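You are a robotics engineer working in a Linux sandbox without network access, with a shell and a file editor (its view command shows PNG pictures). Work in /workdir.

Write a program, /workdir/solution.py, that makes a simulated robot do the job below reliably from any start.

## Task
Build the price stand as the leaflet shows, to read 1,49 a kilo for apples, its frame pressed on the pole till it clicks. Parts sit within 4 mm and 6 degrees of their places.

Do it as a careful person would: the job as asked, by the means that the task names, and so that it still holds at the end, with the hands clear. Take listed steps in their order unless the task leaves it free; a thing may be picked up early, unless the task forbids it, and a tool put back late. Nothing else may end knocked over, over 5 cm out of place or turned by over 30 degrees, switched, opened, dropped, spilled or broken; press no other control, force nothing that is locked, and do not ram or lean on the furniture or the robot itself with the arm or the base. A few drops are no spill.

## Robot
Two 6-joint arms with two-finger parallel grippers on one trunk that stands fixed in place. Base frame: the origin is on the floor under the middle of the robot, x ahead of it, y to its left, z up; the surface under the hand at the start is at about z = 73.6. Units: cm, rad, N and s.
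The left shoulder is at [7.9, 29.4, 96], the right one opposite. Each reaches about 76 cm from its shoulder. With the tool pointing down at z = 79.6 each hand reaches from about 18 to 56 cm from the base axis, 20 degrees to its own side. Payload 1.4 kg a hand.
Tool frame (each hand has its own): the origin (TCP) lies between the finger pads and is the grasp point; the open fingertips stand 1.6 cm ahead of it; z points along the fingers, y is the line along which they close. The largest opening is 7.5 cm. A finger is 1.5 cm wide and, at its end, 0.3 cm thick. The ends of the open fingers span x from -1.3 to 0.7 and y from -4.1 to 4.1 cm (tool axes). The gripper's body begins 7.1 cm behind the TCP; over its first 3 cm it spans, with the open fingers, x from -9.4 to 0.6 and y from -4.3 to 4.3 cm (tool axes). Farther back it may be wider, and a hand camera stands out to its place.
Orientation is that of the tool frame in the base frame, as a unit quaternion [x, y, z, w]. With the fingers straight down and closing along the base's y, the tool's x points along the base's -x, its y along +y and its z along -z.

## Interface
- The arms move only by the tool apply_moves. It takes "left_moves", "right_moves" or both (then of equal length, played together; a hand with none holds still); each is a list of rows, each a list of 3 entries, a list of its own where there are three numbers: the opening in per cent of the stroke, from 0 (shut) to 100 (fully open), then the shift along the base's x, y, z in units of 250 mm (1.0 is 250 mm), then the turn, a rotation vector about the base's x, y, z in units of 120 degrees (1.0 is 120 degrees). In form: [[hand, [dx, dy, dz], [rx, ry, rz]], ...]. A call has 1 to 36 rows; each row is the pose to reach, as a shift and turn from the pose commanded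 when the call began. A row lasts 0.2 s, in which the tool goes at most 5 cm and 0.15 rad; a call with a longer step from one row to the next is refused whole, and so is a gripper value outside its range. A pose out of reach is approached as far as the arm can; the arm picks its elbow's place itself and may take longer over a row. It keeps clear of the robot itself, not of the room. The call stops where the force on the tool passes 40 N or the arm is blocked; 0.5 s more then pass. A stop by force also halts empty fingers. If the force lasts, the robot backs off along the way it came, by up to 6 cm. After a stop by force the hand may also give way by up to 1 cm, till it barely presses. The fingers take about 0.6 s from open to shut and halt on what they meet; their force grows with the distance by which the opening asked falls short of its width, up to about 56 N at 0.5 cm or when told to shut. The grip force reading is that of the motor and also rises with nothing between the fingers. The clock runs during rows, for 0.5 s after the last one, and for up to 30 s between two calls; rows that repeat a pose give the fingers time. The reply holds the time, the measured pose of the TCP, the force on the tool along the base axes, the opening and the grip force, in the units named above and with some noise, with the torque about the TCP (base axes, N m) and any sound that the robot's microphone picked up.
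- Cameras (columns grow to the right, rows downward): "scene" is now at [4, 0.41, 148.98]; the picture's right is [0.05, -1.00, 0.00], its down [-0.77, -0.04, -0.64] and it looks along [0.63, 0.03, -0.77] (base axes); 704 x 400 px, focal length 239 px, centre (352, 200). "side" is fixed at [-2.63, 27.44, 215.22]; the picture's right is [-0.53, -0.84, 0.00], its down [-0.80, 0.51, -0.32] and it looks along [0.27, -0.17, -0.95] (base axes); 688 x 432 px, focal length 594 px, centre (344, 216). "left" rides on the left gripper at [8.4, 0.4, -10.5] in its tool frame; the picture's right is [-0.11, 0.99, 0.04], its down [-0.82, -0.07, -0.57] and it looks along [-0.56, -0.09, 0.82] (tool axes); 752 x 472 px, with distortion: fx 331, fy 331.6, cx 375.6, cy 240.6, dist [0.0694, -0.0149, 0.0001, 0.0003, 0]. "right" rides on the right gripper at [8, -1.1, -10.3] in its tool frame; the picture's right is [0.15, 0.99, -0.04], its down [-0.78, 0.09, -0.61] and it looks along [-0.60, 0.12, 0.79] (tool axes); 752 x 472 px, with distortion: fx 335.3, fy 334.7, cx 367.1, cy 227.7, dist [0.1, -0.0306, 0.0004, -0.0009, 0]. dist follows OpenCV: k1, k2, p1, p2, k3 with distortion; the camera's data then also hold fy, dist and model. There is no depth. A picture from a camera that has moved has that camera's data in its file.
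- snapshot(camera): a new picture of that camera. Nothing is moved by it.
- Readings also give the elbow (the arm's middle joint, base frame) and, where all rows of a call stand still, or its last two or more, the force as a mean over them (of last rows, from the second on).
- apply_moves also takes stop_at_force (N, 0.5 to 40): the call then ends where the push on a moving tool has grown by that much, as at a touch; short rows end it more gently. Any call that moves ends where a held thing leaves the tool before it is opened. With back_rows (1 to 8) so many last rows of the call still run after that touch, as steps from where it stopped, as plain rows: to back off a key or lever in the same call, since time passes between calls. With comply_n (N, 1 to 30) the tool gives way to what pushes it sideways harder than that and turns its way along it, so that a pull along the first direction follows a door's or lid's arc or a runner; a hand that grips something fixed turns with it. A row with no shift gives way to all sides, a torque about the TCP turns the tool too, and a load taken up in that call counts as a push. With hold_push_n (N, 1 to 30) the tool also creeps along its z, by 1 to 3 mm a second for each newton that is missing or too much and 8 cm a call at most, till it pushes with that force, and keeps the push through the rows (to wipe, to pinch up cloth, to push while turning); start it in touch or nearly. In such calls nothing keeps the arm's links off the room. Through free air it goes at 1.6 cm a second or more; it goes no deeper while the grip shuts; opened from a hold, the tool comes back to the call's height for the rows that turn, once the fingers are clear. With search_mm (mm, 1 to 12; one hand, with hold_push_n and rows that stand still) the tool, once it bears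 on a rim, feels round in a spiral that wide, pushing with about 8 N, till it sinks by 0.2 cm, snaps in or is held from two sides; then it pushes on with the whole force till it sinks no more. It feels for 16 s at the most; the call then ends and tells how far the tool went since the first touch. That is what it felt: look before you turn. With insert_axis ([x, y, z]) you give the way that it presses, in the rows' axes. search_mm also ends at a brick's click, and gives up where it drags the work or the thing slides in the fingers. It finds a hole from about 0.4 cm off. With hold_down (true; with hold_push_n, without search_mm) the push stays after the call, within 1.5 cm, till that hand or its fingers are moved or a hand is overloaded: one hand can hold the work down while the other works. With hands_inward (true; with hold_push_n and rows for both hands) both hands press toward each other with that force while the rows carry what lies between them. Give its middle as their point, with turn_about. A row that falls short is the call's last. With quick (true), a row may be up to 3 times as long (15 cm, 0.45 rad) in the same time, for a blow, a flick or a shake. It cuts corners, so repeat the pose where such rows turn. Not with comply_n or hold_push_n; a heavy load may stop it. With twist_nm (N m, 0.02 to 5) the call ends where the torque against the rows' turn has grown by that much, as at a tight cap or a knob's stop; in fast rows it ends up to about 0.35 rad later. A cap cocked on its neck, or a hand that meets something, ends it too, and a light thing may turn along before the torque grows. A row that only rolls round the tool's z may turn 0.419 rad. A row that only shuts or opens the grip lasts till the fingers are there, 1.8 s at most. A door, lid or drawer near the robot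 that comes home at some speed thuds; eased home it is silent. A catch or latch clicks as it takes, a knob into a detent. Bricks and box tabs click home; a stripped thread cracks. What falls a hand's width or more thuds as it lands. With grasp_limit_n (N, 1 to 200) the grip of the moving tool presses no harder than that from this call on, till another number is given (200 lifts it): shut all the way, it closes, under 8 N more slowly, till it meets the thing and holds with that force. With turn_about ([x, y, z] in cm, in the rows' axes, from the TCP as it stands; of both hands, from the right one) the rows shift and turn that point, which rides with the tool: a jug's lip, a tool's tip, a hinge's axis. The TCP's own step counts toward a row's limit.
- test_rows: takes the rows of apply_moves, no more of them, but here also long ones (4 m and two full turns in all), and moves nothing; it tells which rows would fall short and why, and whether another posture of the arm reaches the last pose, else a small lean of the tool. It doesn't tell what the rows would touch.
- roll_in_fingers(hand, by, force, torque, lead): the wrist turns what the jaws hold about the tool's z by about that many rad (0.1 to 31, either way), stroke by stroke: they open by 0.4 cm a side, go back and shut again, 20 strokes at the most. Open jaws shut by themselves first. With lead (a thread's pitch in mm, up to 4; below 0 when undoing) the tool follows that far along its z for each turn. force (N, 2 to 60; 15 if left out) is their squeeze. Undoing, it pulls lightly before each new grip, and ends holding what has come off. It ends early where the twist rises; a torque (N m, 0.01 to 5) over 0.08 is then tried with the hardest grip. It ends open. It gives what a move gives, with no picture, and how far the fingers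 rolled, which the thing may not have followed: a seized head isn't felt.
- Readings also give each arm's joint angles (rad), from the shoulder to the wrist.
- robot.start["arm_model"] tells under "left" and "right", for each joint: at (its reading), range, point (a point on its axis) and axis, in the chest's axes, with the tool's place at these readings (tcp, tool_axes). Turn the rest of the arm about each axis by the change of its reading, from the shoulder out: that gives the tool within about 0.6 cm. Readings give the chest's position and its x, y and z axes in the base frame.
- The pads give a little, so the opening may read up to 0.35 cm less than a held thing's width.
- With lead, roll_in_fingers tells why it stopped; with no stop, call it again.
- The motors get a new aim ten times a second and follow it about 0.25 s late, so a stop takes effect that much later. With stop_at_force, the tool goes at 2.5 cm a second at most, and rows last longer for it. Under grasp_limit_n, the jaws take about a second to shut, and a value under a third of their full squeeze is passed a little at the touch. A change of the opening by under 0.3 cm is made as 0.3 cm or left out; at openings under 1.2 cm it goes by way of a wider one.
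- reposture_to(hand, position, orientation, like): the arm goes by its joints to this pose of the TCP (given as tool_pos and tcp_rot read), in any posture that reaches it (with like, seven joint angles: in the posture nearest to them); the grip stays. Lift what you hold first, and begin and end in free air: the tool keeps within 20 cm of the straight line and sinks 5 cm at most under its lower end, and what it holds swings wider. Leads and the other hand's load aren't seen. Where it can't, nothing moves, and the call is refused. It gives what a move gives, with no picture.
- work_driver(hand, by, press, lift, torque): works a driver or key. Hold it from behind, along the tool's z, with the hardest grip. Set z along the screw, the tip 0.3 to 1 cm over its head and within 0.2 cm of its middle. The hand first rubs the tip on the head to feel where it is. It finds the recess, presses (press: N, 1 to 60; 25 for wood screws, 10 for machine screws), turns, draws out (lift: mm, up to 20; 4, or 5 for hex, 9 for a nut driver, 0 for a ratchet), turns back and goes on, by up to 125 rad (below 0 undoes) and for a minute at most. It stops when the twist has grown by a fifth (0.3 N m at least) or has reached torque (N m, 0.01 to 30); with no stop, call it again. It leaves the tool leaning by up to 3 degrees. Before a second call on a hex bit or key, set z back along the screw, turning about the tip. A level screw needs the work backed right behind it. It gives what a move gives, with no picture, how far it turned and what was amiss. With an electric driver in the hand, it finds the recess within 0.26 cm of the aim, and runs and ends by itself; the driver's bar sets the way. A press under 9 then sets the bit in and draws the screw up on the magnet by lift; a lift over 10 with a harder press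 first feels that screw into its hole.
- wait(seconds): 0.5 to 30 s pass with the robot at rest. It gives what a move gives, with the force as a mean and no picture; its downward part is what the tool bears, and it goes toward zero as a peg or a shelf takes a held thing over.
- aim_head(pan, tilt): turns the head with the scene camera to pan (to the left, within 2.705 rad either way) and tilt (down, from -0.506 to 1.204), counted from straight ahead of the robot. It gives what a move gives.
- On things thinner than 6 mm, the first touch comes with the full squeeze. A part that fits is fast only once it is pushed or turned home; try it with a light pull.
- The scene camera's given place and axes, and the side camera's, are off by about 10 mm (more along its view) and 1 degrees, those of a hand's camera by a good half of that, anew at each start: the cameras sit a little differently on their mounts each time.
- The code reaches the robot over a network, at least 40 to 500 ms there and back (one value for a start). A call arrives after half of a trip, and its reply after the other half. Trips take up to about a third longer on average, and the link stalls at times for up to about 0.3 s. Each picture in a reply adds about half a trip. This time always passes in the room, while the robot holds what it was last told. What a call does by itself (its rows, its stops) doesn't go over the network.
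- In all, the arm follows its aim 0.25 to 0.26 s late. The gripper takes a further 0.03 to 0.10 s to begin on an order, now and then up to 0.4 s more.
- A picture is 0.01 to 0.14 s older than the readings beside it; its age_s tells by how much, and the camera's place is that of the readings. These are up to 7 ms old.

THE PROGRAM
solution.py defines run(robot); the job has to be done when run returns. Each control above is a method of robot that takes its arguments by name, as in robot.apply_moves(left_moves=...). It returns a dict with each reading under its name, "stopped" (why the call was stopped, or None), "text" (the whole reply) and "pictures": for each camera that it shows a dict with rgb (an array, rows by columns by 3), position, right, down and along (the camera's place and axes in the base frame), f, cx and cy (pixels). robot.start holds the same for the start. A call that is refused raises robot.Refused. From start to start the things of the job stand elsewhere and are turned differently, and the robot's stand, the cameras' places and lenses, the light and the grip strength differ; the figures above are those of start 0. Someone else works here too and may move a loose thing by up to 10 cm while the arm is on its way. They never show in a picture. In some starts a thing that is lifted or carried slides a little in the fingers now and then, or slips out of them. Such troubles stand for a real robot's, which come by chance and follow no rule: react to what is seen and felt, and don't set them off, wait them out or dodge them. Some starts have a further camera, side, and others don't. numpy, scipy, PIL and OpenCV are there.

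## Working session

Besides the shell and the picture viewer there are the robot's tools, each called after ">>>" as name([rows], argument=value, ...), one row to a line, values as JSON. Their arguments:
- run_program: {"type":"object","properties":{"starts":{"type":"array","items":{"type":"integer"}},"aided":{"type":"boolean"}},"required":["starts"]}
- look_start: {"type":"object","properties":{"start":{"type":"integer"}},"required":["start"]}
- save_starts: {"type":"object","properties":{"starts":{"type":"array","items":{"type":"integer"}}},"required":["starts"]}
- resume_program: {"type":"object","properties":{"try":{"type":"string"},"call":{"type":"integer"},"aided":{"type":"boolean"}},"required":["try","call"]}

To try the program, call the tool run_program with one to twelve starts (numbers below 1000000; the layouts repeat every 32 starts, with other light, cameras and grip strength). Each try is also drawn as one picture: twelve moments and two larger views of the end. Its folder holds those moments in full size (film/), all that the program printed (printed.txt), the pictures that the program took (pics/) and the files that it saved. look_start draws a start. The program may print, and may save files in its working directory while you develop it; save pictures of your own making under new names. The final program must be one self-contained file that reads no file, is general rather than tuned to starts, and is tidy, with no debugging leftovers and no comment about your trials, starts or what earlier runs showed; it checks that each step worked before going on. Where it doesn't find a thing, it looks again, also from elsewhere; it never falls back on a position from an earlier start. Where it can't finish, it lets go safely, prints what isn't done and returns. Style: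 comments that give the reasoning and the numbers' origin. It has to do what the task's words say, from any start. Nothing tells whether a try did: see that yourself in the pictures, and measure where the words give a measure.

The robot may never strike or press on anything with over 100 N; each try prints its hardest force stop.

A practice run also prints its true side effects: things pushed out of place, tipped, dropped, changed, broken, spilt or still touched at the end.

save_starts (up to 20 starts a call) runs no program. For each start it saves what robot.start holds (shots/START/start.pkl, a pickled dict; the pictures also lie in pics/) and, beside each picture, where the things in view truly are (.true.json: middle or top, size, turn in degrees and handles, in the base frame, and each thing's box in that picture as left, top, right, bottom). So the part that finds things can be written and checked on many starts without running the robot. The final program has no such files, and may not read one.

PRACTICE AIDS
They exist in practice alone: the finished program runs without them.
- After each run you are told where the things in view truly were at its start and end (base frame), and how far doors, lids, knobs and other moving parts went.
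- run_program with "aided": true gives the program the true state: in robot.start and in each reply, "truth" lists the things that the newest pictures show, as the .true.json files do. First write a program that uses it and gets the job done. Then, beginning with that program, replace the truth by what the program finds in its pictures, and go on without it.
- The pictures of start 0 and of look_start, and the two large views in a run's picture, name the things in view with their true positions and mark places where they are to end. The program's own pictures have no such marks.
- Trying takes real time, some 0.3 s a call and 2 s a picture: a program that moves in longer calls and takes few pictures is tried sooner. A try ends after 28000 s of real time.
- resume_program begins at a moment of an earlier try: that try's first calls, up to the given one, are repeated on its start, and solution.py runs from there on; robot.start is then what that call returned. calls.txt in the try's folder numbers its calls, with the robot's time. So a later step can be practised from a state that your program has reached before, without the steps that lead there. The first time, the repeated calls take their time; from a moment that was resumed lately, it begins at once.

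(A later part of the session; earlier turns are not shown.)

```bash
cd /workdir && cat src/g_hands.py
```

```text
# ------------------------------------------------------------------ grasping

@functools.cache
class Grasps:
    """All the ways to hold a kind of part, as arrays: the tool's pose in the
    part's axes, a lean that the part is given first, the width between the pads,
    the opening to come with, the side to come from in the tool's axes, whether the
    fingertips go down to the ground, and a cost."""

    def __init__(self, world, kind):
        # The wide card can turn between the pads. So it is held near its middle and
        # with the middle of the pads, which is 0.5 cm beside the TCP.
        rows, card = [], kind == "card"

        def add(points, axes, pitches, width, cost, depth=0.0, leans=(np.eye(4),), spare=2.6, plumb=False, low=False):
            for point, roll, pitch in itertools.product(points, (0, np.pi), rad(pitches)):
                tool = world.at(*point) @ axes @ rz(roll) @ ry(pitch) @ shift(0.5 * card, 0, -depth)
                for lean in leans:
                    opening = min(width * world.scale + spare + 2 * norm(apply(lean, point) - point), STROKE)
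                    rows.append((tool, lean, width * world.scale, opening, apply(ry(-pitch * plumb), -UP), low,
                                 cost + pitch ** 2 + 0.1 * abs(point[0]) * card))

        across, behind, before = rz(np.pi / 2) @ DOWN, rx(np.pi / 2) @ rz(np.pi / 2), rx(-np.pi / 2) @ rz(np.pi / 2)
        if kind == "foot":
            for axes in (DOWN, across):
                add([(0, 0, 2.3)], axes, range(-50, 51, 10), 2.594, 0, depth=0.6)
        if kind == "pole":
            for axes in (DOWN, across):
                add([(0, 0, 5.8)], axes, range(-90, 91, 15), 1.4, 0, leans=rz(rad(range(-12, 13, 6))))
                # If it stands free close to the card, with the hand tilted away from that.
                add([(0, 0, 6)], axes, range(-60, 61, 10), 1.4, 1.5, depth=0.7, spare=1.5,
                    leans=[turn(tilt * axes[:3, 0] + yaw * UP, 6 * UP) for tilt, yaw in zip(*grid(*[rad([-14, 0, 14])] * 2))])
            for axes in QUARTERS @ behind:      # with the very tips, if it lies
                add([(0, 0, 1.5), (0, 0, 4.5), (0, 0, 6)], axes, range(-45, 46, 15), 1.4, 5, depth=1, spare=1.8, low=True)
        if kind == "frame":
            # By its faces over the socket, to mount it; across its height or by
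            # the socket, to lift it off the table.
            add([(0, -0.07, 5.3)], DOWN, range(-20, 21, 10), 2.02, 0)
            # Tipped up about a long edge, it is in reach from 4 mm farther for each degree.
            tips = [turn([rad(angle), 0, 0], world.scale * (7.4 if angle > 0 else 2) * UP) for angle in range(-12, 13, 4)]
            for y, cost, leans in ((1.0, 1, tips), (1.4, 2, [np.eye(4)])):
                add([(x, y, 4.7) for x in (-7, -5.5, 5.5, 7)], rx(np.pi / 2), range(-50, 51, 10), 5.4, cost, leans=leans, spare=1.7)
            add([(0, 0.1, 0.9)], behind, range(-60, 61, 10), 2.18, 4, depth=1.1, plumb=True)
            add([(0, 0.45, 0.7), (0, 0.4, 0.2)], behind, range(-54, 55, 3), 2.18, 5, depth=1.1, plumb=True,
                leans=ry(rad([-12, 0, 12])))
            add([(0, -0.2, 0.8)], before, range(-60, 61, 10), 2.18, 4, depth=1.1, plumb=True)
        if kind == "tile":
            add([(0, 0, 5.0)], DOWN, range(-40, 41, 10), 0.4, 0, depth=0.6, leans=rx(rad([-6, 0, 6])))
            add([(0, 0, 5.0)], across, range(-50, 51, 10), 4.0, 4, depth=0.8, spare=1.8)
            # Lower down, which leaves its top to the other hand.
            add([(0, 0, 3.2)], across, (-90, -75, -60, -45, 45, 60, 75, 90), 4.0, 5, depth=0.7, spare=1.8)
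            # If it has fallen: by its faces from the side, or flat by its edges.
            add([(0, 0, 1.5)], DOWN, (-110, -90, -70, 70, 90, 110), 0.4, 4, depth=1.5)
            for axes in (behind, before):
                add([(0, 0, 1.5), (0, 0, 2.7)], axes, range(-30, 31, 10), 4.0, 6, depth=1.5, spare=1.4, low=True)
                add([(x, 0, 2.9) for x in (-1.2, 0, 1.2)], axes @ rz(np.pi / 2), range(-30, 31, 10), 5.8, 7,
                    depth=1.5, spare=1.4, low=True)
        if card:
            # By its top or a side; and by its bottom, on its way from one hand to the other and back.
            tilts = rx(rad(range(-8, 9, 4)))
            add([(x, 0, 10.5) for x in (-7.5, -4, 0, 4, 7.5)], DOWN, range(-90, 91, 15), 0.4, 0, leans=tilts)
            add([(-7.5, 0, 8), (7.5, 0, 8)], DOWN, (-90, -75, -60, 60, 75, 90), 0.4, 1, leans=tilts)
            add([(x, 0, 1.5) for x in (-6, 0, 6)], np.eye(4), range(-60, 61, 30), 0.4, 1)
            # If it stands square to an outstretched arm, it is turned a little together with its board.
            tilts, yaws = grid(rad([-6, 0, 6]), rad([-15, -8, 8, 15]))
            add([(0, 0, 10.5)], DOWN, (-60, -45, 45, 60), 0.4, 0.5, leans=rz(yaws) @ rx(tilts), spare=4.5)
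        self.tool, self.lean, self.width, self.opening, self.away, self.low, self.cost = map(np.array, zip(*rows))
        self.cost = self.cost + 20 * apart(self.lean, np.eye(4))[1]
        self.lift = LIFT[kind] + 2.5 * self.low
        self.play = 1.3 * card      # two hands on the card see it edge-on, and so not how far apart they are

    def back(self, distance=6):
        """The shifts to where the tool waits; at 6 cm its fingertips are 3 cm or
        more from the part."""
        return pose(p=distance * self.away)

    def lifts(self, part):
        """The ways up for a part at that pose: along itself, if it stands in a holder."""
        return self.lift[:, None] * (UP if lying(part) else (part @ self.lean)[:, :3, 2])


# How far a part is lifted to get clear, and how far above its seat it may be let go.
LIFT = {"foot": 4, "pole": 3.5, "frame": 3, "tile": 4, "card": 5.5}
DROP = {"foot": 0, "pole": 0, "frame": 0, "tile": 2, "card": 0}
HOVER = shift(0, 0, 2.5)    # a part before its way in: more than the readings may be off
BACK = shift(0, 0, -5)      # the tool after it has let go
# How well the open hand has to sit: along the pads it matters little.
SNUG = vec(0.3, 0.1, 0.2, 0.02, 0.04, 0.02)
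WEIGHT = {"foot": 10.5, "frame": 1.6, "card": 1.0}     # N, as the arms feel it; the rest weighs next to nothing
HANDOVER = 4                # cost of changing hands
AS_PLANNED = 100            # more than any true hold costs
MEETING = (26, -14, 94), (48, 14, 110)      # corners of the space in which that is done
# Where the lying frame is pushed, and which way, for the push to go through its centre of mass.
FRAME_SIDES = [((9.45, 0, 4.3), (-1, 0, 0)), ((-9.45, 0, 4.3), (1, 0, 0)), ((0, 0, 7.4), -UP), ((0, 0, 0), UP)]


def cramp(arm, ways, wanted):
    """The cost of too little slack for overshoots and for the readings' errors."""
    return 3 * np.clip(wanted - np.min([arm.joints(way)[1] for way in ways], axis=0), 0, 2) ** 2


def burden(arm, name, part):
    """The cost of a part's leverage on the shoulder, which gives out at about 7 N m."""
    return 0.07 * max(WEIGHT.get(name, 0) * norm((part[:3, 3] - SHOULDER[arm.side])[:2]) - 600, 0)


class Hands(Survey):
    """Picking parts up and passing them from hand to hand."""

    def pick_costs(self, arm, name, grasps):
        """The cost of taking a part with each grasp. Open or shut, the fingers may
        meet nothing else, save that the tips of a low grasp touch the ground."""
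        part, giver = self.place(name), self.holder(name)
        tools, allowance = part @ grasps.lean @ grasps.tool, 0.8 * grasps.low * (not giver)
        ways = [tools, tools @ grasps.back(3), tools @ grasps.back()] + [pose(p=grasps.lifts(part)) @ tools] * (not giver)
        strains = [self.strain(arm, shift(0, 0, allowance) @ way, grasps.opening, alone=not giver) for way in ways]
        fingers = np.hstack([arm.hand(tools, width)[:, 7:] for width in (grasps.opening, grasps.width)])
        fingers[..., 2] = np.maximum(fingers[..., 2].T, fingers[..., 2].min(1) + allowance).T
        free = self.world.room(fingers, without=[name]) > 0
        if giver:
            free &= self.leeway(giver, inv(giver.in_hand), giver.width, grasps) > 0.2
        elif not lying(part):
            free &= ~grasps.low
        risk = 60 * self.askew(name, part @ grasps.lean) + cramp(arm, ways[::3], 1.1) + burden(arm, name, part)
        for other in filter(self.world.wobbly, set(self.world.poses) - {name}):
            gap = self.world.room(np.hstack([arm.hand(way, grasps.opening) for way in ways]), only=[other])
            risk += 3 * np.maximum(2.5 - gap, 0) ** 2
        # One trouble with a grasp may be chance. After more, unlike grasps are preferred.
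        repeats = sum(norm(apart(M, grasps.tool) / vec([4], [0.7]), axis=0) < 1 for key, M in self.failures if key == (arm, name))
        risk += 2 * repeats * (repeats - 1)
        return np.where(free, grasps.cost + np.max(strains, axis=0) + risk, np.inf)

    def askew(self, name, poses):
        """How far these poses of a part are from safe ones. Held askew in its holder,
        it would wedge and take the plate up with it: a flat part at a tilt of about 7
        degrees, the pole at a turn of 11."""
        world = self.world
        if lying(world.poses[name]) or world.wobbly(name) or self.holder(name):
            return 0
        if name == "pole":
            return np.maximum(np.min([apart(M, poses)[1] for M in world.poses["board"] @ QUARTERS], axis=0) - rad(5), 0)
        return np.maximum(np.arcsin(norm(poses[:, :2, 2], axis=1)) - rad(6.5), 0)

    def put_costs(self, arm, name, tools, widths, goals):
        """The cost of putting a part down with each grasp, for each goal. A tile is
        only firm enough for that when held from its top."""
        before, costs = self.place(name), []
        saved, arm.held, arm.other.held = (arm.held, arm.other.held), None, None
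        for goal in goals:
            self.world.move(name, goal @ self.world.at(0, 0, DROP[kind_of(name)]))
            low, high = self.world.poses[name] @ tools, goal @ HOVER @ JOINTS[name].poses(self.world.scale)[0] @ tools
            costs.append(np.max([self.strain(arm, way, widths + 1.4) for way in (high, low, low @ BACK)], axis=0))
            costs[-1] += cramp(arm, (high, low), 1.5) + burden(arm, name, goal)
            if name == "frame":
                # The push that clicks aims 5 cm lower and 3 cm nearer, and the robot refuses an aim in its own body.
                costs[-1] -= 3 * np.minimum(self.world.room(arm.hand(shift(-3, 0, -5) @ low, widths), self.world.poses), 0)
        arm.held, arm.other.held = saved
        self.world.move(name, before)
        return np.where((kind_of(name) == "tile") & (tools[:, 2, 2] > -0.57), np.inf, costs)

    def hold_costs(self, arm, goals):
        """The same for what a hand holds: as it truly sits, or else as it was meant to."""
        holds = np.array([inv(arm.in_hand), arm.grasp])
        return np.min(self.put_costs(arm, arm.held, holds, vec(arm.width), goals) + [0, AS_PLANNED], axis=1)

    def leeway(self, giver, grasp, width, grasps):
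        """The gap between a hand that holds a part and the other one, for each of
        the latter's grasps: as that comes, as both hold, and as the first lets go."""
        j, gaps = np.flatnonzero(grasps.lean.trace(0, 1, 2) == 4), []       # a held part can't be given a lean
        for ours, theirs in ((width, grasps.opening), (width, grasps.width), (min(width + 2.5, STROKE), grasps.width)):
            a, b = giver.hand(grasp, ours), giver.other.hand(grasps.tool[j], theirs[j])
            gaps += [gap_between(a, b) - grasps.play, gap_between(a[:7], b[:, :7]) - 3.5]
        return np.bincount(j, np.min(gaps, axis=0), len(grasps.tool))

    def onward_costs(self, name, grasps, goals, relays=0):
        """For each arm and grasp, the cost of getting the part to a goal, if it may
        change hands so many more times."""
        costs = {arm: self.put_costs(arm, name, grasps.tool, grasps.width, goals).min(0) for arm in self.arms}
        for _ in range(relays):
            for taker, theirs in [(arm, costs[arm] + grasps.cost + 2 * HANDOVER) for arm in self.arms]:
                for j in np.argsort(theirs)[:40]:
                    apart_enough = self.leeway(taker, grasps.tool[j], grasps.width[j], grasps) > 0.7
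                    costs[taker.other] = np.minimum(costs[taker.other], np.where(apart_enough, theirs[j], np.inf))
        return costs

    def meeting(self, giver, name, grasp, width, grasps, costs):
        """Joint angles at which the giver can hold a part out, in the air between
        the arms, so that the other hand gets it by a grasp of low cost. Poses are
        drawn at random, and then ever more closely round the best ones."""
        taker, load, gap = giver.other, self.world.balls(name, inv(grasp)), self.leeway(giver, grasp, width, grasps)
        costs = np.where(gap > 0.5, costs + grasps.cost, np.inf)
        if np.isinf(costs.min()):
            return None
        j = self.rng.choice(np.flatnonzero(costs < costs.min() + 5), 3000)
        turns, spots = Rotation.from_quat(self.rng.normal(size=(3000, 4))), self.rng.uniform(*MEETING, (3000, 3))
        for spread in (0.3, 0.2, 0.1, 0):
            parts = pose(turns.as_matrix(), spots)
            takes = parts @ grasps.tool[j]
            (q, _, theirs, waiting), slacks = zip(giver.joints(parts @ grasp), giver.joints(parts @ grasp @ BACK),
                                                  taker.joints(takes), taker.joints(takes @ grasps.back()[j]))
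            a, b = giver.balls(q, 6, load[::4]), taker.balls(theirs, STROKE)[:, :16]
            ease = np.min([np.min(slacks, axis=0) - 2, 3 * gap[j], 3 * arm_gap(a[:, :16], b) - 1], axis=0)
            best = np.argsort(-ease)[:200]
            rooms = [self.room(arm, angles[best], STROKE, [name], True) for arm, angles in ((giver, q), (taker, theirs), (taker, waiting))]
            rooms += [self.world.room(a[best], [name]) - 1, arm_gap(a[best], taker.balls(waiting[best], STROKE)[:, :16]) + 1]
            ease = np.minimum(ease[best], 3 * np.min(rooms, axis=0) - 4.5)
            best = best[np.argsort(costs[j[best]] + 8 / np.maximum(ease, 0.1) - 99 * np.minimum(ease, 0))[:30]]
            j, noise = np.repeat(j[best], 20), self.rng.normal(0, spread, (2, 600, 3))
            turns = Rotation.from_rotvec(noise[0]) * turns[np.repeat(best, 20)]
            spots = np.clip(spots[np.repeat(best, 20)] + 15 * noise[1], *MEETING)
        return q[best[0]] if ease.max() > 0 else None

    def plan(self, name, grasps, goals, relays=0, tries=80):
        """The best way to take a part as (cost, arm, number of the grasp), or None."""
        puts = self.onward_costs(name, grasps, goals)
        onward = self.onward_costs(name, grasps, goals, relays) if relays else puts
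        giver, options, passes = self.holder(name), [], []
        for arm in self.arms:
            if arm is not giver:
                picks, theirs = self.pick_costs(arm, name, grasps), onward[arm.other]
                picks += 0.2 * norm(arm.joints(self.place(name) @ grasps.tool @ grasps.back())[0] - arm.q, axis=1)
                options += [(cost, arm, i, None) for i, cost in enumerate(picks + (onward if giver else puts)[arm])]
                if not giver:
                    passes += [(cost, arm, i, theirs) for i, cost in enumerate(picks + HANDOVER + theirs.min())]
        direct = min(options, key=FIRST)
        for cost, arm, i, theirs in sorted(passes, key=FIRST)[:120]:
            if cost < direct[0]:    # but this hand may be in the way of the other one's best grasp
                free = self.leeway(arm, grasps.tool[i], grasps.width[i], grasps) > 0.5
                options.append((cost + np.min(theirs[free], initial=np.inf) - theirs.min(), arm, i, theirs))
        for cost, arm, i, theirs in sorted(options, key=FIRST)[:tries] + [direct]:
            if np.isinf(cost):
                break
            if theirs is None or self.meeting(arm, name, grasps.tool[i], grasps.width[i], grasps, theirs) is not None:
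                return cost, arm, i
        return None

    def fetch(self, name, goals):
        """Gets a part into a hand that can put it at one of the goals."""
        grasps = Grasps(self.world, kind_of(name))

        def choose():
            for relays, self.daring in itertools.product(range(3), (0, 0.5, 1)):
                plan = self.plan(name, grasps, goals, relays)
                if plan:
                    return plan[1:]
            if name == "frame" and not self.holder(name):
                self.shove(name, grasps, goals)
            raise Trouble(f"no hand can reach the {name}")

        arm = self.holder(name) or self.take(name, grasps, choose)
        for passes in range(3):
            # A part that doesn't sit as planned changes hands once for that, but not the heavy foot.
            if self.hold_costs(arm, goals).min() < (np.inf if passes or name == "foot" else AS_PLANNED):
                break
            for relays in range(3):
                theirs = self.onward_costs(name, grasps, goals, relays)[arm.other]
                q = self.meeting(arm, name, inv(arm.in_hand), arm.width, grasps, theirs)
                if q is not None:
                    break
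            else:
                raise Trouble(f"the {name} can't change hands")
            self.park(arm.other)
            self.go(arm, q)
            self.size_up(arm)
            arm = self.take(name, grasps, choose)
        self.park(arm.other)
        return arm

    def plan_shove(self, name, grasps, goals):
        """The best push or drag that brings the lying frame to where it can be grasped, if
        there is one: the arm, its tool's first pose in the frame's axes, the tool's
        way, and the force with which it bears down."""
        world, part, options = self.world, self.place(name), [(np.inf,)]
        yaw, pitch, lean = grid(rad(range(0, 360, 15)), *[rad(range(-60, 61, 10))] * 2)
        for (side, inward), distance in itertools.product(FRAME_SIDES, (4, 8, 12, -4, -7)):
            inward, drag = unit(part[:3, :3] @ inward * [1, 1, 0]), distance < 0
            way = (distance + 2 * (not drag)) * inward      # 2 cm more for a push, since it may turn
            steps = pose(p=np.linspace(0, way, 4))
            swept = placed(steps @ part, world.balls(name))
            world.move(name, shift(*distance * inward) @ part)
            free = world.room(swept, [name], world.poses).min() > 0.1 and self.inland(swept).min() > 0
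            plan = free and self.plan(name, grasps, goals, tries=6)
            # The fingertips come down before that side to half of its height, or else onto its top.
            x, y, _ = apply(part, world.scale * vec(*side)) + (1.2 if drag else -1.5) * inward
            tools = shift(x, y, world.table + 1 + 1.8 * drag) @ rz(yaw) @ DOWN @ ry(pitch) @ rx(lean) @ shift(0, 0, -1.6)
            for arm in self.arms if plan else ():
                strains = []
                for step in steps:
                    world.move(name, step @ part)
                    strains += [self.strain(arm, shift(0, 0, z) @ step @ tools, 0) for z in (0, 5)]
                costs = np.max(strains, axis=0) + pitch ** 2 + lean ** 2
                cost = costs.min() + plan[0] + 10 * drag + 0.2 * (abs(distance) + abs(world.middle(name)[1]))
                options.append((cost, arm, inv(part) @ tools[costs.argmin()], way + 1.2 * (not drag) * inward, 6 * drag))
        world.move(name, part)
        return min(options, key=FIRST)[1:]

    def shove(self, name, grasps, goals):
        """Close behind the card or far out, no grasp gets to the frame. Then shut
        fingers slide it over the table."""
        for self.daring in (0, 0.5, 1):
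            plan = self.plan_shove(name, grasps, goals)
            if plan:
                arm, tool, way, force = plan
                self.park(arm.other)
                arm.opening = 0
                self.reach(arm, shift(0, 0, 5) @ self.place(name) @ tool)
                self.sees([arm], [name], [name])
                for stop, arm.load in ((4 * UP, 0), (0 * UP, 0), (0 * UP, -force), (way, -force), (way, 0), (0.9 * way + 5 * UP, 0)):
                    arm.trace([shift(*stop) @ self.place(name) @ tool], 0.5)
                self.world.move(name, shift(*way) @ self.place(name))
                raise Trouble(f"the {name} had to be slid into reach")

    def size_up(self, arm):
        """Looks how a part sits in its hand. The hand that holds the card sees
        only an edge of it, so the other one looks at its face."""
        name, part = arm.held, self.place(arm.held)
        if name != "card":
            self.look([arm], [name], [name])
        elif self.face(arm.other, self.world.balls(name, part)[::4, :3], lambda u: min(abs(u @ part[:3, 1]), 0.8), (24, 30, 36), [name]):
            self.look([arm, arm.other], [name], [name])

    def take(self, name, grasps, choose):
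        """Grasps a part by sight and gets it clear of what held it. The grasp is
        chosen anew after the first look, which shows what the arm can truly reach."""
        marks, giver = self.world.company(name), self.holder(name)
        if marks == [name] and not giver and name not in WEIGHT:    # too small to show alone where the camera is
            marks += [n for plate in PLATES for n in self.world.family(plate)]
        for _ in range(4):
            arm, i = choose()
            self.choice = [((arm, name), grasps.tool[i])]
            grasp, eyes = grasps.lean[i] @ grasps.tool[i], [arm, giver] if giver else [arm]
            arm.opening, far, near = grasps.opening[i], grasp @ grasps.back()[i], grasp @ grasps.back(3.5)[i]
            distance, angle = apart(arm.tool, self.place(name) @ far)
            if distance < 3 and angle < 0.25 and arm.doubt < 0.25:
                break
            if not giver:
                self.park(arm.other)
            self.reach(arm, self.place(name) @ far)
            self.look(eyes, marks, [name])
        arm.line(self.place(name) @ far, self.place(name) @ near)
        self.look(eyes, marks, [name])
        arm.settle(self.place(name) @ near, 2 * SNUG)
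        low = grasps.low[i] and not giver       # then the hand is aimed from 1 cm over the ground
        arm.line(shift(0, 0, low) @ self.place(name) @ grasp, step=0.7)
        self.look(eyes, marks, [name])
        arm.settle(shift(0, 0, low) @ self.place(name) @ grasp, SNUG)
        part, way_up = self.place(name) @ grasps.lean[i], grasps.lifts(self.place(name))[i]
        if low:
            arm.trace([self.place(name) @ grasp], 0.3)
            arm.press(3)
        arm.grip(0)
        if not max(grasps.width[i] - 0.55, 0.03) < arm.width < grasps.width[i] + 0.35:
            arm.grip(grasps.opening[i])
            raise Trouble(f"the fingers didn't close on the {name} as they should")
        if name == "card" and "board" in marks:
            self.world.move("board", self.world.level(part @ inv(self.place(name)) @ self.place("board")))
        arm.held, arm.grasp, arm.in_hand = name, grasps.tool[i], inv(arm.tool) @ part
        arm.in_hand, arm.heard, arm.firm, arm.setbacks = arm.squared(), "", arm.width, 0
        self.world.rests[name], arm.load = (arm.side, GRIPPED, None), WEIGHT.get(name, 0) * self.world.scale ** 3
        if giver:
            self.release(giver, 2.5)
            self.sees([arm], [name], [name])
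        else:
            self.lift(arm, marks, way_up)
        return arm

    def lift(self, arm, marks, way):
        """Lifts a grasped part. If it doesn't come up alone, it is set down again.
        A plate's weight holds the soft arm back by 1.3 to 2 cm, its own friction
        seldom by over 0.8."""
        name, before, ground = arm.held, arm.tool, self.lowest(arm.held)
        others = [n for n in marks if n != name]
        arm.trace([shift(*way) @ before], 0.6)
        short = way[2] - (arm.tool - before)[2, 3]
        share = self.sees([arm], [name] + others, [name]) or len(others) and self.sees([arm], others)
        if short > 1.5 or share < (SURE if short > 0.8 else FOUND):
            arm.trace([before], 0.6)
            self.world.settle(name, self.place(name))
            self.release(arm, 2)
            raise Trouble(f"the {name} didn't come up as it should")
        slid = ground + way[2] - self.lowest(name)
        if slid > 0.7:
            arm.line(shift(*min(slid, 3) * unit(way)) @ arm.tool, step=0.6)
        if kind_of(name) == "tile" and lying(self.place(name)):     # only now is its top plain to see
            self.figure({arm.side: arm.view}, arm.side, name)
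            change = inv(arm.tool @ arm.in_hand) @ self.world.poses[name]
            arm.in_hand, arm.grasp = arm.in_hand @ change, inv(change) @ arm.grasp

    def release(self, arm, by):
        """Opens the fingers by so much and draws the hand back."""
        arm.load = 0
        arm.grip(0)     # takes the strain off the joints first, or the hand would jump
        arm.held = None
        arm.grip(arm.width + by)
        arm.line(arm.tool @ BACK, step=0.8)
```

```bash
cd /workdir && cat dev/lg.sh; grep -n "figure\|seek\|Trouble\|=====\|NOTE" runs/088_start875/log.txt | cut -c1-200 | sed -n 20,100p; grep -l "figure tile.* back" runs/*/log.txt | wc -l; grep -H "figure tile [a-z]* [a-z]* back" runs/*/log.txt
```

```text
#!/bin/bash
# lg.sh run from to : compact log between calls
awk -v a=$2 -v b=$3 '{if(match($0,/(look|mv|seek| )\[[0-9]+\]/)){s=substr($0,RSTART,RLENGTH);gsub(/[^0-9]/,"",s);n=s+0} if(n>=a&&n<=b)print}' /workdir/runs/$1*/log.txt | grep -v "^time\|checkpoint\|${NOC:- cand }" | sed -E 's/ q \[[^]]*\]//; s/([0-9]\.[0-9])[0-9]([] ])/\1\2/g; s/ +/ /g; s/\[ /[/g; s/ \]/]/g; s/ doubt\[[^]]*\] [0-9.]+s//' | cut -c1-${4:-230}
155: figure card left apples
156: figure tile 1 right kilo
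157: figure tile 2 right seven
158: figure tile 3 right one
159: figure tile 4 right nine
160: figure tile 5 right six
161: figure tile 6 right four
162:===== foot
177:   [24] apply_moves: NOTE ['stopped in row 21 (left hand): the held thing left the tool; the commanded pose is now the measured one']
178:Trouble with the foot: the left arm was stopped (stopped in row 21 (left hand): the held thing left the tool; the commanded pose is now the measured one)
179:===== foot
190: seek[30] foot scene True 0.5s table
198: seek[30] board scene True 0.8s table
206: seek[30] rack scene True 1.4s table
225:===== pole
258:===== frame
304:   [138] apply_moves: NOTE ['heard: snap']
311:===== tile one
345:===== tile four
381:===== tile nine
416:===== tile kilo
422:Trouble with the tile kilo: the tile kilo can't be seen where expected
423:===== tile kilo
434: seek[256] foot scene True 1.0s table
442: seek[256] board scene True 0.7s table
450: seek[256] rack scene True 1.1s table
467: seek[256] tile kilo scene True 0.7s rack
486: seek[258] tile kilo right True 0.7s rack
487: figure tile kilo right None
506: seek[260] tile kilo right True 0.8s rack
507: figure tile kilo right None
526: seek[262] tile kilo right True 0.8s rack
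527: figure tile kilo right back
538: figure tile kilo right None
573:===== card
608:===== check
617: figure tile one right one
620: figure tile four right four
623: figure tile nine right nine
626: figure tile kilo right None
629: figure card right apples
29
runs/040_start183/log.txt: figure tile one left back
runs/041_start217/log.txt: figure tile nine right back
runs/041_start217/log.txt: figure tile nine right back
runs/041_start217/log.txt: figure tile nine right back
runs/041_start217/log.txt: figure tile nine right back
runs/041_start218/log.txt: figure tile nine right back
runs/041_start218/log.txt: figure tile nine right back
runs/041_start220/log.txt: figure tile one right back
runs/041_start220/log.txt: figure tile one right back
runs/041_start220/log.txt: figure tile one right back
runs/041_start222/log.txt: figure tile one right back
runs/042_start218/log.txt: figure tile kilo right back
runs/042_start218/log.txt: figure tile kilo right back
runs/042_start219/log.txt: figure tile one right back
runs/042_start219/log.txt: figure tile one right back
runs/042_start220/log.txt: figure tile one right back
runs/042_start220/log.txt: figure tile one right back
runs/042_start220/log.txt: figure tile one right back
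runs/042_start220/log.txt: figure tile one right back
runs/042_start220/log.txt: figure tile one right back
runs/042_start221/log.txt: figure tile kilo right back
runs/042_start221/log.txt: figure tile kilo right back
runs/042_start221/log.txt: figure tile kilo right back
runs/042_start221/log.txt: figure tile kilo right back
runs/042_start222/log.txt: figure tile one right back
runs/042_start222/log.txt: figure tile one right back
runs/042_start222/log.txt: figure tile one right back
runs/042_start222/log.txt: figure tile one right back
runs/043_start335/log.txt: figure tile one right back
runs/043_start335/log.txt: figure tile one right back
runs/043_start335/log.txt: figure tile one right back
runs/043_start335/log.txt: figure tile one right back
runs/072_start609/log.txt: figure tile four right back
runs/072_start609/log.txt: figure tile four right back
runs/085_start843/log.txt: figure tile kilo right back
runs/085_start843/log.txt: figure tile kilo right back
runs/088_start875/log.txt: figure tile kilo right back
```

```bash
cd /workdir && dev/lg.sh 088_start875 248 300 200; ls runs/088_start875/k2[5-9]*; ls runs/088_start875/pics | tail -50 | tr '\n' ' '
```

```text
 mv[248] r trace 5.0 miss [0.0 0.0 0.0] F [1.3, -0.4, -1.7]
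 look[250] r+l S[0.7] foot:0.98/0.8 pole:0.00/0.5 frame:0.77/0.7 one:0.24/0.8 nine:0.94/0.6 four:0.95/0.7 dr[0.0 0.0 -0.0 0.0 0.0 -0.1] dl[0. -0.0 0.0 -0.0 0.0 0.0] d_tile nine[0.0 -0.0 0.0 -0.3 -0.1 
height 0.02
===== tile kilo
 mv[251] l travel 40.3 miss [-0.0 -0.1 -0.0] F [0.5, -0.4, -1.5]
 mv[252] r travel 19.0 miss [0.0 0.0 0.0] F [3.2, 1.7, -0.4]
 look[253] r S[0.43, 0.4] rack:0.7 kilo:0.3 seven:0.9 six:0.8 dr[0. 0. 0. 0. 0. 0.] d_tile kilo[0. 0. 0. 0. 0. 0.]
Trouble with the tile kilo: the tile kilo can't be seen where expected
===== tile kilo
 mv[254] r travel 41.6 miss [-0.0 0.0 -0.2] F [0.6, -0.1, -1.1]
 seek[256] foot scene True 1.0s table
 seek[256] board scene True 0.7s table
 seek[256] rack scene True 1.1s table
 seek[256] tile kilo scene True 0.7s rack
 mv[257] r travel 43.2 miss [-0.4 -0.1 0.2] F [-3.3, -1.5, 0.2]
 look[258] r S[0.6] foot:0.9 board:0.0 rack:0.6 dr[-0.1 0.0 0.4 0.1 -0.7 0.2]
 seek[258] tile kilo right True 0.7s rack
 figure tile kilo right None
 mv[259] r travel 6.7 miss [-0.0 0.0 -0.0] F [3.4, -1.6, -0.9]
 look[260] r S[0.7] foot:0.0 board:0.0 rack:0.7 dr[-0.1 -0.0 0.1 -0.5 0.1 -0.3]
 seek[260] tile kilo right True 0.8s rack
 figure tile kilo right None
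 mv[261] r travel 6.1 miss [0.1 0.0 0.0] F [-4.6, -0.9, 0.9]
 look[262] r S[0.7] foot:0.0 board:0.0 rack:0.7 dr[-0.1 0.0 0.3 -0.4 -0.3 0.0]
 seek[262] tile kilo right True 0.8s rack
 figure tile kilo right back
 mv[263] r travel 2.9 miss [-0.0 -0.0 -0.0] F [2.9, 0.4, -1.4]
 look[264] r S[0.7] rack:0.7 kilo:0.8 seven:0.7 six:0.7 dr[-0.0 0.0 0.1 0.3 -0.4 -0.0] d_tile kilo[0.0 -0.0 0.1 -0.4 0.1 -0.7]
 mv[265] r trace 2.4 miss [-0.0 -0.0 -0.0] F [0.1, -1.0, 1.3]
 look[266] r S[0.7] rack:0.7 kilo:0.9 seven:0.7 six:0.9 dr[0.0 -0.0 0.1 -0.0 0.0 0.0] d_tile kilo[0.0 0.0 0.1 0.0 0.0 -0.2]
 mv[267] r trace 2.3 miss [-0.0 0.0 -0.1] F [-1.0, 0.1, 0.9]
 look[268] r S[0.7] rack:0.7 kilo:0.9 seven:0.7 six:0.8 dr[0.0 -0.0 -0.0 0. 0.1 0.0] d_tile kilo[0.0 0.0 0.0 -0.0 -0.0 -0.1]
 mv[269] r trace 1.0 miss [-0.2 0.0 -0.2] F [-0.6, -0.4, 1.3]
 mv[271] r grip 0.0 miss [0.0 -0.0 0.0] F [1.0, 0.6, 1.5] w3.77
 mv[273] r trace 6.5 miss [0.1 0.0 0.1] F [0.0, -1.0, -1.3]
 look[274] r S[0.7] kilo:0.9 rack:0.7 seven:0.7 six:0.7 dr[-0.0 0.0 -0.1 -0.0 -0.2 -0.1] d_tile kilo[0.0 0.0 0.0 0.0 -0.3 0.1]
 figure tile kilo right None
 mv[275] r travel 17.9 miss [0.0 0. -0.0] F [2.9, 0.8, 0.7]
 look[276] r S[0.7] kilo:0.8 dr[0. 0. -0. -0. 0. 0.] d_tile kilo[-0.0 -0.0 0.0 -0.2 0.1 0.0]
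 mv[278] l travel 52.8 miss [0.0 0.0 0.0] F [2.7, -1.5, 1.2]
 look[280] l+r S[0.8] kilo:0.85/0.8 dl[0.1 0.0 -0.0 -0.0 0.2 0.2] dr[-0. 0.0 -0.1 -0.2 -0.2 0.0] d_tile kilo[0.0 0.1 -0.1 -0.0 0.1 0.2]
 mv[281] l trace 2.7 miss [-0.0 -0.0 0.1] F [0.3, 0.2, 1.2]
 look[283] l+r S[0.8] kilo:0.89/0.8 dl[0.0 0.0 -0.0 -0.1 -0.0 -0.1] dr[-0.0 0.0 -0.0 0.0 -0.1 -0.0] d_tile kilo[0.0 0.0 -0.0 0.0 -0.1 -0.1]
 mv[284] l trace 3.6 miss [-0.0 0.1 -0.0] F [-1.3, 2.0, -0.6]
 look[286] l+r S[0.8] kilo:0.90/0.8 dl[0.0 0. -0.0 0.0 -0.0 0.0] dr[0.0 0. -0.0 -0.0 -0. -0.0] d_tile kilo[-0. 0.0 -0.0 0.0 0.0 -0.0]
 mv[287] l settle 0.2 miss [-0.0 -0.0 0.1] F [-1.0, 2.6, 1.3] w5.64
 mv[288] l settle 0.1 miss [-0.0 -0.0 0.0] F [-0.2, 0.4, -0.7] w5.64
 mv[289] l grip 0.0 miss [0.0 0. -0.0] F [-1.5, 1.1, 0.2] w3.77
 mv[291] r grip 0.0 miss [-0.0 0.0 0.0] F [1.9, -0.1, 0.7] w3.77
 mv[293] r grip 0.0 miss [0. 0. 0.] F [0.3, 0.1, 0.9] w6.27
 mv[295] r trace 5.0 miss [0.1 0.0 -0.0] F [-0.8, 1.8, -1.3]
 look[296] l S[0.7] kilo:0.8 dl[-0. 0. 0. -0. -0. 0.] d_tile kilo[-0.0 0.0 0.0 0.1 0.3 -0.0]
 mv[297] r travel 40.1 miss [-0.1 0.0 -0.0] F [-1.4, 2.5, -2.5]
 mv[299] l travel 9.4 miss [0.0 -0.0 0.1] F [-1.1, 2.4, -1.5]
 mv[300] r travel 38.7 miss [-0.1 0.0 -0.3] F [0.2, -0.3, 0.6]
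runs/088_start875/k250l.jpg
runs/088_start875/k250r.jpg
runs/088_start875/k253r.jpg
runs/088_start875/k256ss.jpg
runs/088_start875/k258r.jpg
runs/088_start875/k258sr.jpg
runs/088_start875/k260r.jpg
runs/088_start875/k260sr.jpg
runs/088_start875/k262r.jpg
runs/088_start875/k262sr.jpg
runs/088_start875/k264r.jpg
runs/088_start875/k266r.jpg
runs/088_start875/k268r.jpg
runs/088_start875/k274r.jpg
runs/088_start875/k276r.jpg
runs/088_start875/k280l.jpg
runs/088_start875/k280r.jpg
runs/088_start875/k283l.jpg
runs/088_start875/k283r.jpg
runs/088_start875/k286l.jpg
runs/088_start875/k286r.jpg
runs/088_start875/k296l.jpg
343_left.json 343_left.png 344_right.json 344_right.png 346_left.json 346_left.png 347_right.json 347_right.png 351_left.json 351_left.png 352_right.json 352_right.png 360_left.json 360_left.png 361_right.json 361_right.png 365_left.json 365_left.png 367_left.json 367_left.png 369_left.json 369_left.png 373_left.json 373_left.png 377_left.json 377_left.png 378_right.json 378_right.png 380_left.json 380_left.png 381_right.json 381_right.png 389_left.json 389_left.png 390_right.json 390_right.png 398_left.json 398_left.png 399_right.json 399_right.png 404_right.json 404_right.png 405_right.json 405_right.png 406_right.json 406_right.png 407_right.json 407_right.png 408_right.json 408_right.png 
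```

```bash
cd /workdir && cat src/e_rig.py
```

```text
# ------------------------------------------------------- moving and looking
# How loosely a thing rests: standard deviations of three shifts and three turns.

ON_TABLE = (0.4, 0.4, 0.03, 0.003, 0.003, 0.03)
STANDING = (0.15, 0.15, 0.02, 0.04, 0.02, 0.04)
LYING = (0.4, 0.4, 0.4, 0.05, 0.05, 0.05)
# Between the pads, in the tool's axes: a part can only slide and turn along them.
GRIPPED = (0.3, 0.04, 0.3, 0.012, 0.06, 0.012)
HEAD_READING = vec(1, 1, 1.5, 0.02, 0.02, 0.02)
TABLE = 73.9    # the nominal height; the robot may stand 1 cm higher or lower
# Shares of matching edge points. A right fit gives 0.6 to 0.9, clutter about 0.2,
# and a fit that has slipped by one edge up to 0.45.
SURE, FOUND = 0.62, 0.48
# The finger's outline that faces the hand camera: x, thickness behind the pad, z.
FINGER_LINE = np.array([[0.92, 1.99, -5.08], [0.76, 0.62, -1.4], [0.55, 0.26, 1.53], [0.55, 0, 1.53],
                        [-0.53, 0, 1.57], [-1.8, 0, 0.15], [-4.14, 0, -3.5]])
HAND_CORNERS = np.transpose(grid([-9.4, 0.8], [-6.2, 6.2], [-10, -6.6]))
# Swung outward, the arms hide nothing of the table from the head.
PARKED = {"left": vec(0.85, 0, 1.6, 1.2, 0, 0), "right": vec(-0.85, 0, 1.6, 1.2, 0, 0)}


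class Rig:
    """Both arms, the cameras and what they have found out about the things."""

    def __init__(self, robot):
        self.robot = robot
        self.left, self.right = self.arms = Arm(robot, "left"), Arm(robot, "right")
        self.left.other, self.right.other = self.right, self.left
        self.rng = np.random.default_rng(0)
        self.world = World(1.0, TABLE)
        self.daring = 0     # how much of the spare in the arms' balls is given up
        self.choice, self.failures = [], []     # the grasp chosen last, and those that ended in a trouble
        self.head, self.head_error = None, np.eye(4)    # its camera as read, and the true one in those axes
        self.brink = vec(19, 0)     # the table's near edge; till it is seen, just before the robot's platform

    def inland(self, points):
        """How far a set of points stays on the table, from its near edge."""
        return (points[..., 0] - self.brink[0] - self.brink[1] * points[..., 1]).min(-1)

    def holder(self, name):
        return next((arm for arm in self.arms if arm.held == name), None)

    def place(self, name):
        """A thing's pose; a held one goes with its hand."""
        for arm in self.arms:
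            if arm.held:
                self.world.move(arm.held, arm.tool @ arm.in_hand)
        return self.world.poses.get(name)

    def lowest(self, name):
        return placed(self.place(name), self.world.balls(name))[:, 2].min()

    def room(self, arm, q, width=None, without=(), alone=False):
        """The least gap round the arm at these joint angles, with what it holds
        or else with an empty hand of that width. `alone` leaves the other arm out."""
        self.place(None)
        if width is None:
            # A heavy part sways and sags, so it gets a millimetre more for each newton.
            load = self.world.balls(arm.held, arm.in_hand) + [0, 0, 0, 0.15 * arm.load] if arm.held else ()
            balls, without = arm.balls(q, max(arm.width, arm.opening), load), (arm.held, *without)
        else:
            balls = arm.balls(q, width)
        balls[..., :14, 3] -= self.daring
        gap = self.world.room(balls, without)
        for upper_arm in (balls[..., :2, :], placed(shift(*SHOULDER[arm.side]), SHOULDER_BALL)):
            gap = np.minimum(gap, gap_between(upper_arm, balls[..., 9:, :]) + 1)
        if not alone:
            other = arm.other
            gap = np.minimum(gap, arm_gap(balls, other.balls(other.q, other.width)))
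        return gap

    def strain(self, arm, tools, widths, alone=True):
        """The cost of each tool pose: it grows as slack and room run out."""
        q, slack = arm.joints(tools)
        cost, near = np.full(slack.shape, np.inf), slack > -0.3 * self.daring
        if near.any():
            room = self.room(arm, q[near], np.broadcast_to(widths, slack.shape)[near], alone=alone)
            cost[near] = np.where(room > 0.1, 2 / (0.5 + slack[near]) + 0.4 / np.maximum(room, 0.1), np.inf)
        return cost

    def go(self, arm, goal):
        """Takes an arm to these joint angles on a free way."""
        route = find_route(arm.q, goal, lambda q: self.room(arm, q), self.rng)
        if route is None:
            raise Trouble(f"no free way for the {arm.side} arm")
        arm.travel(route)

    def reach(self, arm, tool):
        """Takes a tool to a pose on a free way."""
        goal, slack = arm.joints(tool)
        if slack < -0.8:
            raise Trouble(f"the {arm.side} hand can't reach that far")
        self.go(arm, goal)

    def park(self, arm):
        if np.abs(arm.q - PARKED[arm.side]).max() > 0.2:
            self.go(arm, PARKED[arm.side])

    def hiders(self, arm, own):
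        """The arm's parts as (shape, pose, margin), for its own camera or another."""
        fingers = [Solid(piece * [1, s, 1]) for piece in finger_corners(arm.width) for s in (1, -1)]
        parts = [(finger, arm.tool, 0.07 if own else 0.25) for finger in fingers] + [(Solid(HAND_CORNERS), arm.tool, 0.2)]
        return parts if own else parts + [(Balls(arm.balls(arm.q, arm.width)[:16]), np.eye(4), 0.3)]

    def face(self, arm, points, merit, distances, without=(), busy=None):
        """Takes the hand's camera to where it sees the points, if it can. `merit`
        rates the directions from the points to the camera. The other arm is left
        room to go on to the joint angles `busy`."""
        middle, other = np.mean(points, axis=0), arm.other
        azimuth, elevation, distance = grid(np.arange(24) * np.pi / 12, rad([8, 20, 32, 45, 60, 75]), distances)
        eyes = shift(*middle) @ rz(azimuth) @ ry(-elevation) @ shift(distance, 0, 0) @ ry(-np.pi / 2)
        # The fingers fill one half of the picture, so aim 17 degrees off its middle.
        tools = eyes[:, None] @ rz(np.arange(12) * np.pi / 6) @ rx(-0.29) @ inv(arm.mount)
        q, slack = arm.joints(tools)
        self.place(None)
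        hiders, score = self.hiders(other, False), np.full(slack.shape, -np.inf)
        for i in np.flatnonzero(slack.max(1) > 1):
            eye = eyes[i, :3, 3]
            score[i] = merit(unit(eye - middle)) - 2 * self.world.hidden(eye, points, without, hiders).mean() - 0.01 * distance[i]
        x, y, z = np.moveaxis(apply(inv(tools @ arm.mount), points), -1, 0)
        score -= 2 * np.mean((abs(x) > z) | (y < -0.62 * z) | (y > 0.05 * z), axis=-1)    # out of the free half
        score = np.where(slack > 1, score - 0.05 * norm(q - arm.q, axis=-1), -np.inf).ravel()
        q = q.reshape(-1, 6)[np.argsort(-score)[:np.isfinite(score).sum()]]
        q = q[arm_gap(arm.balls(q, arm.width), other.balls(other.q if busy is None else busy, STROKE)) > 4]
        for goal in q[self.room(arm, q) > 3][:12:2] if len(q) else ():
            route = find_route(arm.q, goal, lambda q: self.room(arm, q), self.rng)
            if route:
                arm.travel(route)
                return True
        return False

    def calibrate(self, arm):
        """The camera's given place in the hand is about 0.5 cm off. Its own
        fingers show the true one, which is what grasping needs. Of two pictures
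        with different backgrounds, the one that matches better is taken."""
        line, results = FINGER_LINE + [0, arm.width / 2, 0], []
        mounts = arm.given_mount @ shift(*grid(*[np.arange(-1.8, 1.81, 0.12)] * 2, np.arange(-3.2, 3.21, 0.16)))
        for view in (View(self.robot.start["pictures"][arm.side]), arm.snapshot()):
            fit = Fit()
            fit.add_view("camera", view, arm.given_mount)
            fit.tie("base", "camera", (0.4, 0.4, 0.7, 0.01, 0.01, 0.01))
            fit.add_body("fingers", Outline([line, line * [1, -1, 1]]), np.eye(4), on="base")
            likeliest = np.argsort(-fit.rate("fingers", arm.given_mount @ inv(mounts)))[:40:4]
            best_of(fit, [{"camera": M} for M in mounts[likeliest]], (8, 4, 2))
            results.append((fit.quality()[0], fit.poses["camera"]))
        quality, arm.mount = max(results, key=FIRST)
        self.note("calibrated", [r[0] for r in results], twist(inv(results[0][1]) @ results[1][1]))
        if quality < SURE:      # one finger alone gives 0.5
            raise Trouble(f"the {arm.side} camera doesn't show its fingers")

    def scene(self, names, views, without=(), margin=0.3):
        """A fit of the cameras and the named things, tied as they rest. The other
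        things only hide."""
        world, fit = self.world, Fit()
        self.place(None)
        fit.views = views
        if "scene" in views:
            fit.poses["scene"] = self.head @ self.head_error
            fit.tie("base", "scene", HEAD_READING, self.head)
        for arm in self.arms:
            fit.poses[arm.side] = arm.camera
            fit.tie("base", arm.side, arm.doubt * READING, at=inv(arm.mount))
            for own, seen_by in ((True, arm), (False, arm.other)):
                for shape, M, spare in self.hiders(arm, own):
                    fit.add_block(shape, M, spare, arm.side, [seen_by.side])
        for name, M in world.poses.items():
            if name in names:
                fit.add_body(name, world.shape(name), M)
            elif name not in without:
                fit.add_block(world.shape(name), M, margin)
        for name in names:
            parent, sigma, seat = world.rests[name]
            arm = next((arm for arm in self.arms if arm.side == parent), None)
            if arm:
                fit.tie(parent, name, GRIPPED, inv(arm.mount) @ arm.squared(), at=inv(arm.in_hand))
            elif parent in names:
                fit.tie(parent, name, sigma, seat)
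            else:
                fit.tie("base", name, sigma, world.level(world.poses[name]) if sigma is ON_TABLE else None)
        return fit

    def locate(self, fit, arms, more):
        """Finds the hands' cameras one after the other, by the resting things in
        their own pictures. A held part is left out of the onlooker's picture till
        the end, where it tells that part's direction well but not its distance."""
        views, fit.views, bodies = fit.views, {}, dict(fit.bodies)
        marks = [name for name in bodies if not self.holder(name)]
        for name in set(bodies) - set(marks):
            fit.add_body(name, self.world.shape(name), fit.poses[name], views=[self.holder(name).side])

        def moved(changes):
            return [{n: change @ fit.poses[n] for n in (v, arm.held) if n in fit.poses} for change in changes]

        for arm in sorted(arms, key=lambda arm: bool(arm.held)):
            v, doubt = arm.side, arm.doubt + more
            fit.views[v] = views[v]
            if marks:
                found = [fit.poses[v]] + search(fit, v, marks, doubt, self.rng, int(2 + 5 * doubt))
                best_of(fit, moved(found @ inv(fit.poses[v])), (7, 4, 3), marks, v)
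        fit.bodies = bodies
        if arm.held in bodies and len(arms) == 2 and doubt > 0.5:
            middle, eye = apply(fit.poses[arm.held], self.world.shape(arm.held).middle), fit.poses[arm.other.side]
            changes = [eye @ inv(M) for M in search(fit, arm.other.side, [arm.held], doubt, self.rng, 1 if marks else 16)]
            changes += [shift(*spot - middle + depth * unit(spot - eye[:3, 3])) for depth in np.linspace(-1.8, 1.8, 7)
                        for spot in [middle] + [apply(change, middle) for change in changes[:1]]]
            # Two hands on the card both see it edge-on, and then the readings are the better guide.
            best_of(fit, moved(changes), (6, 3), bodies, trust=0.012 if list(bodies) == ["card"] else 0.003)

    def fitted(self, views, names, focus, more):
        """One fit of the hands' pictures, and the share of its worst match."""
        fit = self.scene(names, views)
        self.locate(fit, [getattr(self, side) for side in views], more)
        fit.solve((5, 3, 2))
        for name in focus:
            best_of(fit, [{}] + [{name: M} for M in self.alternatives(fit, name, 3, 1 + more)], (3, 2), [name])
        # A part that shows few points, some of them faint, gets the benefit of the doubt,
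        # and so does a held one where there is nothing to see at all.
        shares = [(share * count + 15 * SURE) / (count + 15) for share, count in map(fit.quality, focus) if count > 10]
        shares += [share for share, count in (fit.quality(view=v) for v in views) if count > 20]
        return float(min(shares, default=FOUND * any(map(self.holder, focus)))), fit

    def slips(self, arm, views, names):
        """The likeliest other poses of a part between the pads: slid by up to 3.6 cm,
        and turned by up to 52 degrees. The card's only show to the onlooker, and a
        hand alone can only tell how far the pole has sunk."""
        if len(views) == 1:
            return arm.in_hand @ shift(0, 0, -np.linspace(0.8, 2.4, 5))
        fit, located = self.scene(names, views), self.fitted(views, [n for n in names if n != arm.held], (), 0.8)[1]
        fit.poses.update(located.poses)
        fit.views = {v: view for v, view in views.items() if (v, arm.held) != (arm.side, "card")}
        tool, found = fit.poses[arm.side] @ inv(arm.mount), []
        x, z, angles = grid(*[np.linspace(-3.6, 3.6, 49)] * 2, rad(range(-7, 8)))
        for angle in rad(range(-45, 46, 15)):
            fit.poses[arm.held], poses = tool @ ry(angle) @ arm.in_hand, shift(x, 0, z) @ ry(angle + angles) @ arm.in_hand
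            rates = fit.rate(arm.held, tool @ poses)
            for _ in range(4):
                i = np.argmax(rates)
                found.append((rates[i], poses[i]))
                rates[np.hypot(x - x[i], z - z[i]) < 0.7] = 0
        return [M for _, M in sorted(found, key=FIRST, reverse=True)[:6]]

    def look(self, arms, names, focus=()):
        """Fits new pictures from these hands and learns from them where the
        tools and the named things are. Those in focus may have slid a little.
        Each of them has to match, and so has each picture as a whole; if that
        isn't sure, the search is made again more widely. A held part that still
        matches badly, though in plain view, may have slipped between the pads. And from
        afar, the lying frame looks much the same with its socket on the other side."""
        views, results = {arm.side: arm.snapshot() for arm in arms}, []
        held, in_hand = arms[0].held, arms[0].in_hand
        for more in (0, 0.8):
            results.append(self.fitted(views, names, focus, more))
            if results[-1][0] > SURE:
                break
        plain = held in focus and (held == "pole" or held in ("frame", "card") and len(arms) == 2)
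        if plain and all(fit.quality(held)[0] < SURE for _, fit in results):
            for arms[0].in_hand in self.slips(arms[0], views, names):
                share, fit = self.fitted(views, names, focus, 0.4)
                # An unlikely pose has to match better.
                results.append((min(share, fit.quality(held)[0] - (SURE - FOUND)), fit))
            arms[0].in_hand = in_hand
        if "frame" in focus and self.world.rests["frame"][1] is LYING and arms[0].doubt > 0.6:
            before = self.world.poses["frame"]
            self.world.move("frame", before @ turn([0, np.pi, 0], 4.7 * self.world.scale * UP))
            share, fit = self.fitted(views, names, focus, 0.4)
            results.append((share - 0.05, fit))
            self.world.move("frame", before)
        share, fit = max(results, key=FIRST)
        self.last, self.shares = fit, [round(float(r[0]), 2) for r in results]
        if share < FOUND:
            raise Trouble(f"the {' and the '.join(focus or names)} can't be seen where expected")
        for arm in self.arms:
            arm.seen_at(fit.poses[arm.side], arm in arms and (len(arms) == 2 or names != [arm.held]))
            if arm.held in names:
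                arm.in_hand = inv(arm.tool) @ fit.poses[arm.held]
        self.world.update({name: fit.poses[name] for name in names})
        return share

    def sees(self, arms, names, focus=()):
        """A look that tells how well it matched, and 0 if it didn't."""
        try:
            return self.look(arms, names, focus)
        except Trouble:
            return 0

    def alternatives(self, fit, name, count, spread=1):
        """Other likely poses of a thing within the play of its rest. Thin parts
        have pairs of close edges, between which a local fit can slip."""
        _, _, _, weight = next(tie for tie in fit.ties if tie[1] == name)
        steps = self.rng.normal(size=(1500, 6)) * self.rng.uniform(0.3, 2.5 * spread, (1500, 1)) @ np.linalg.inv(weight).T
        poses = fit.poses[name] @ pose(Rotation.from_rotvec(steps[:, 3:]).as_matrix(), steps[:, :3])
        corners = self.world.balls(name)[:, :3]
        chosen = [fit.poses[name]]
        for M in poses[np.argsort(-fit.rate(name, poses))[:60]]:
            if len(chosen) <= count and norm(apply(np.array(chosen), corners) - apply(M, corners), axis=2).max(1).min() > 0.3:
                chosen.append(M)
        return chosen[1:]
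```

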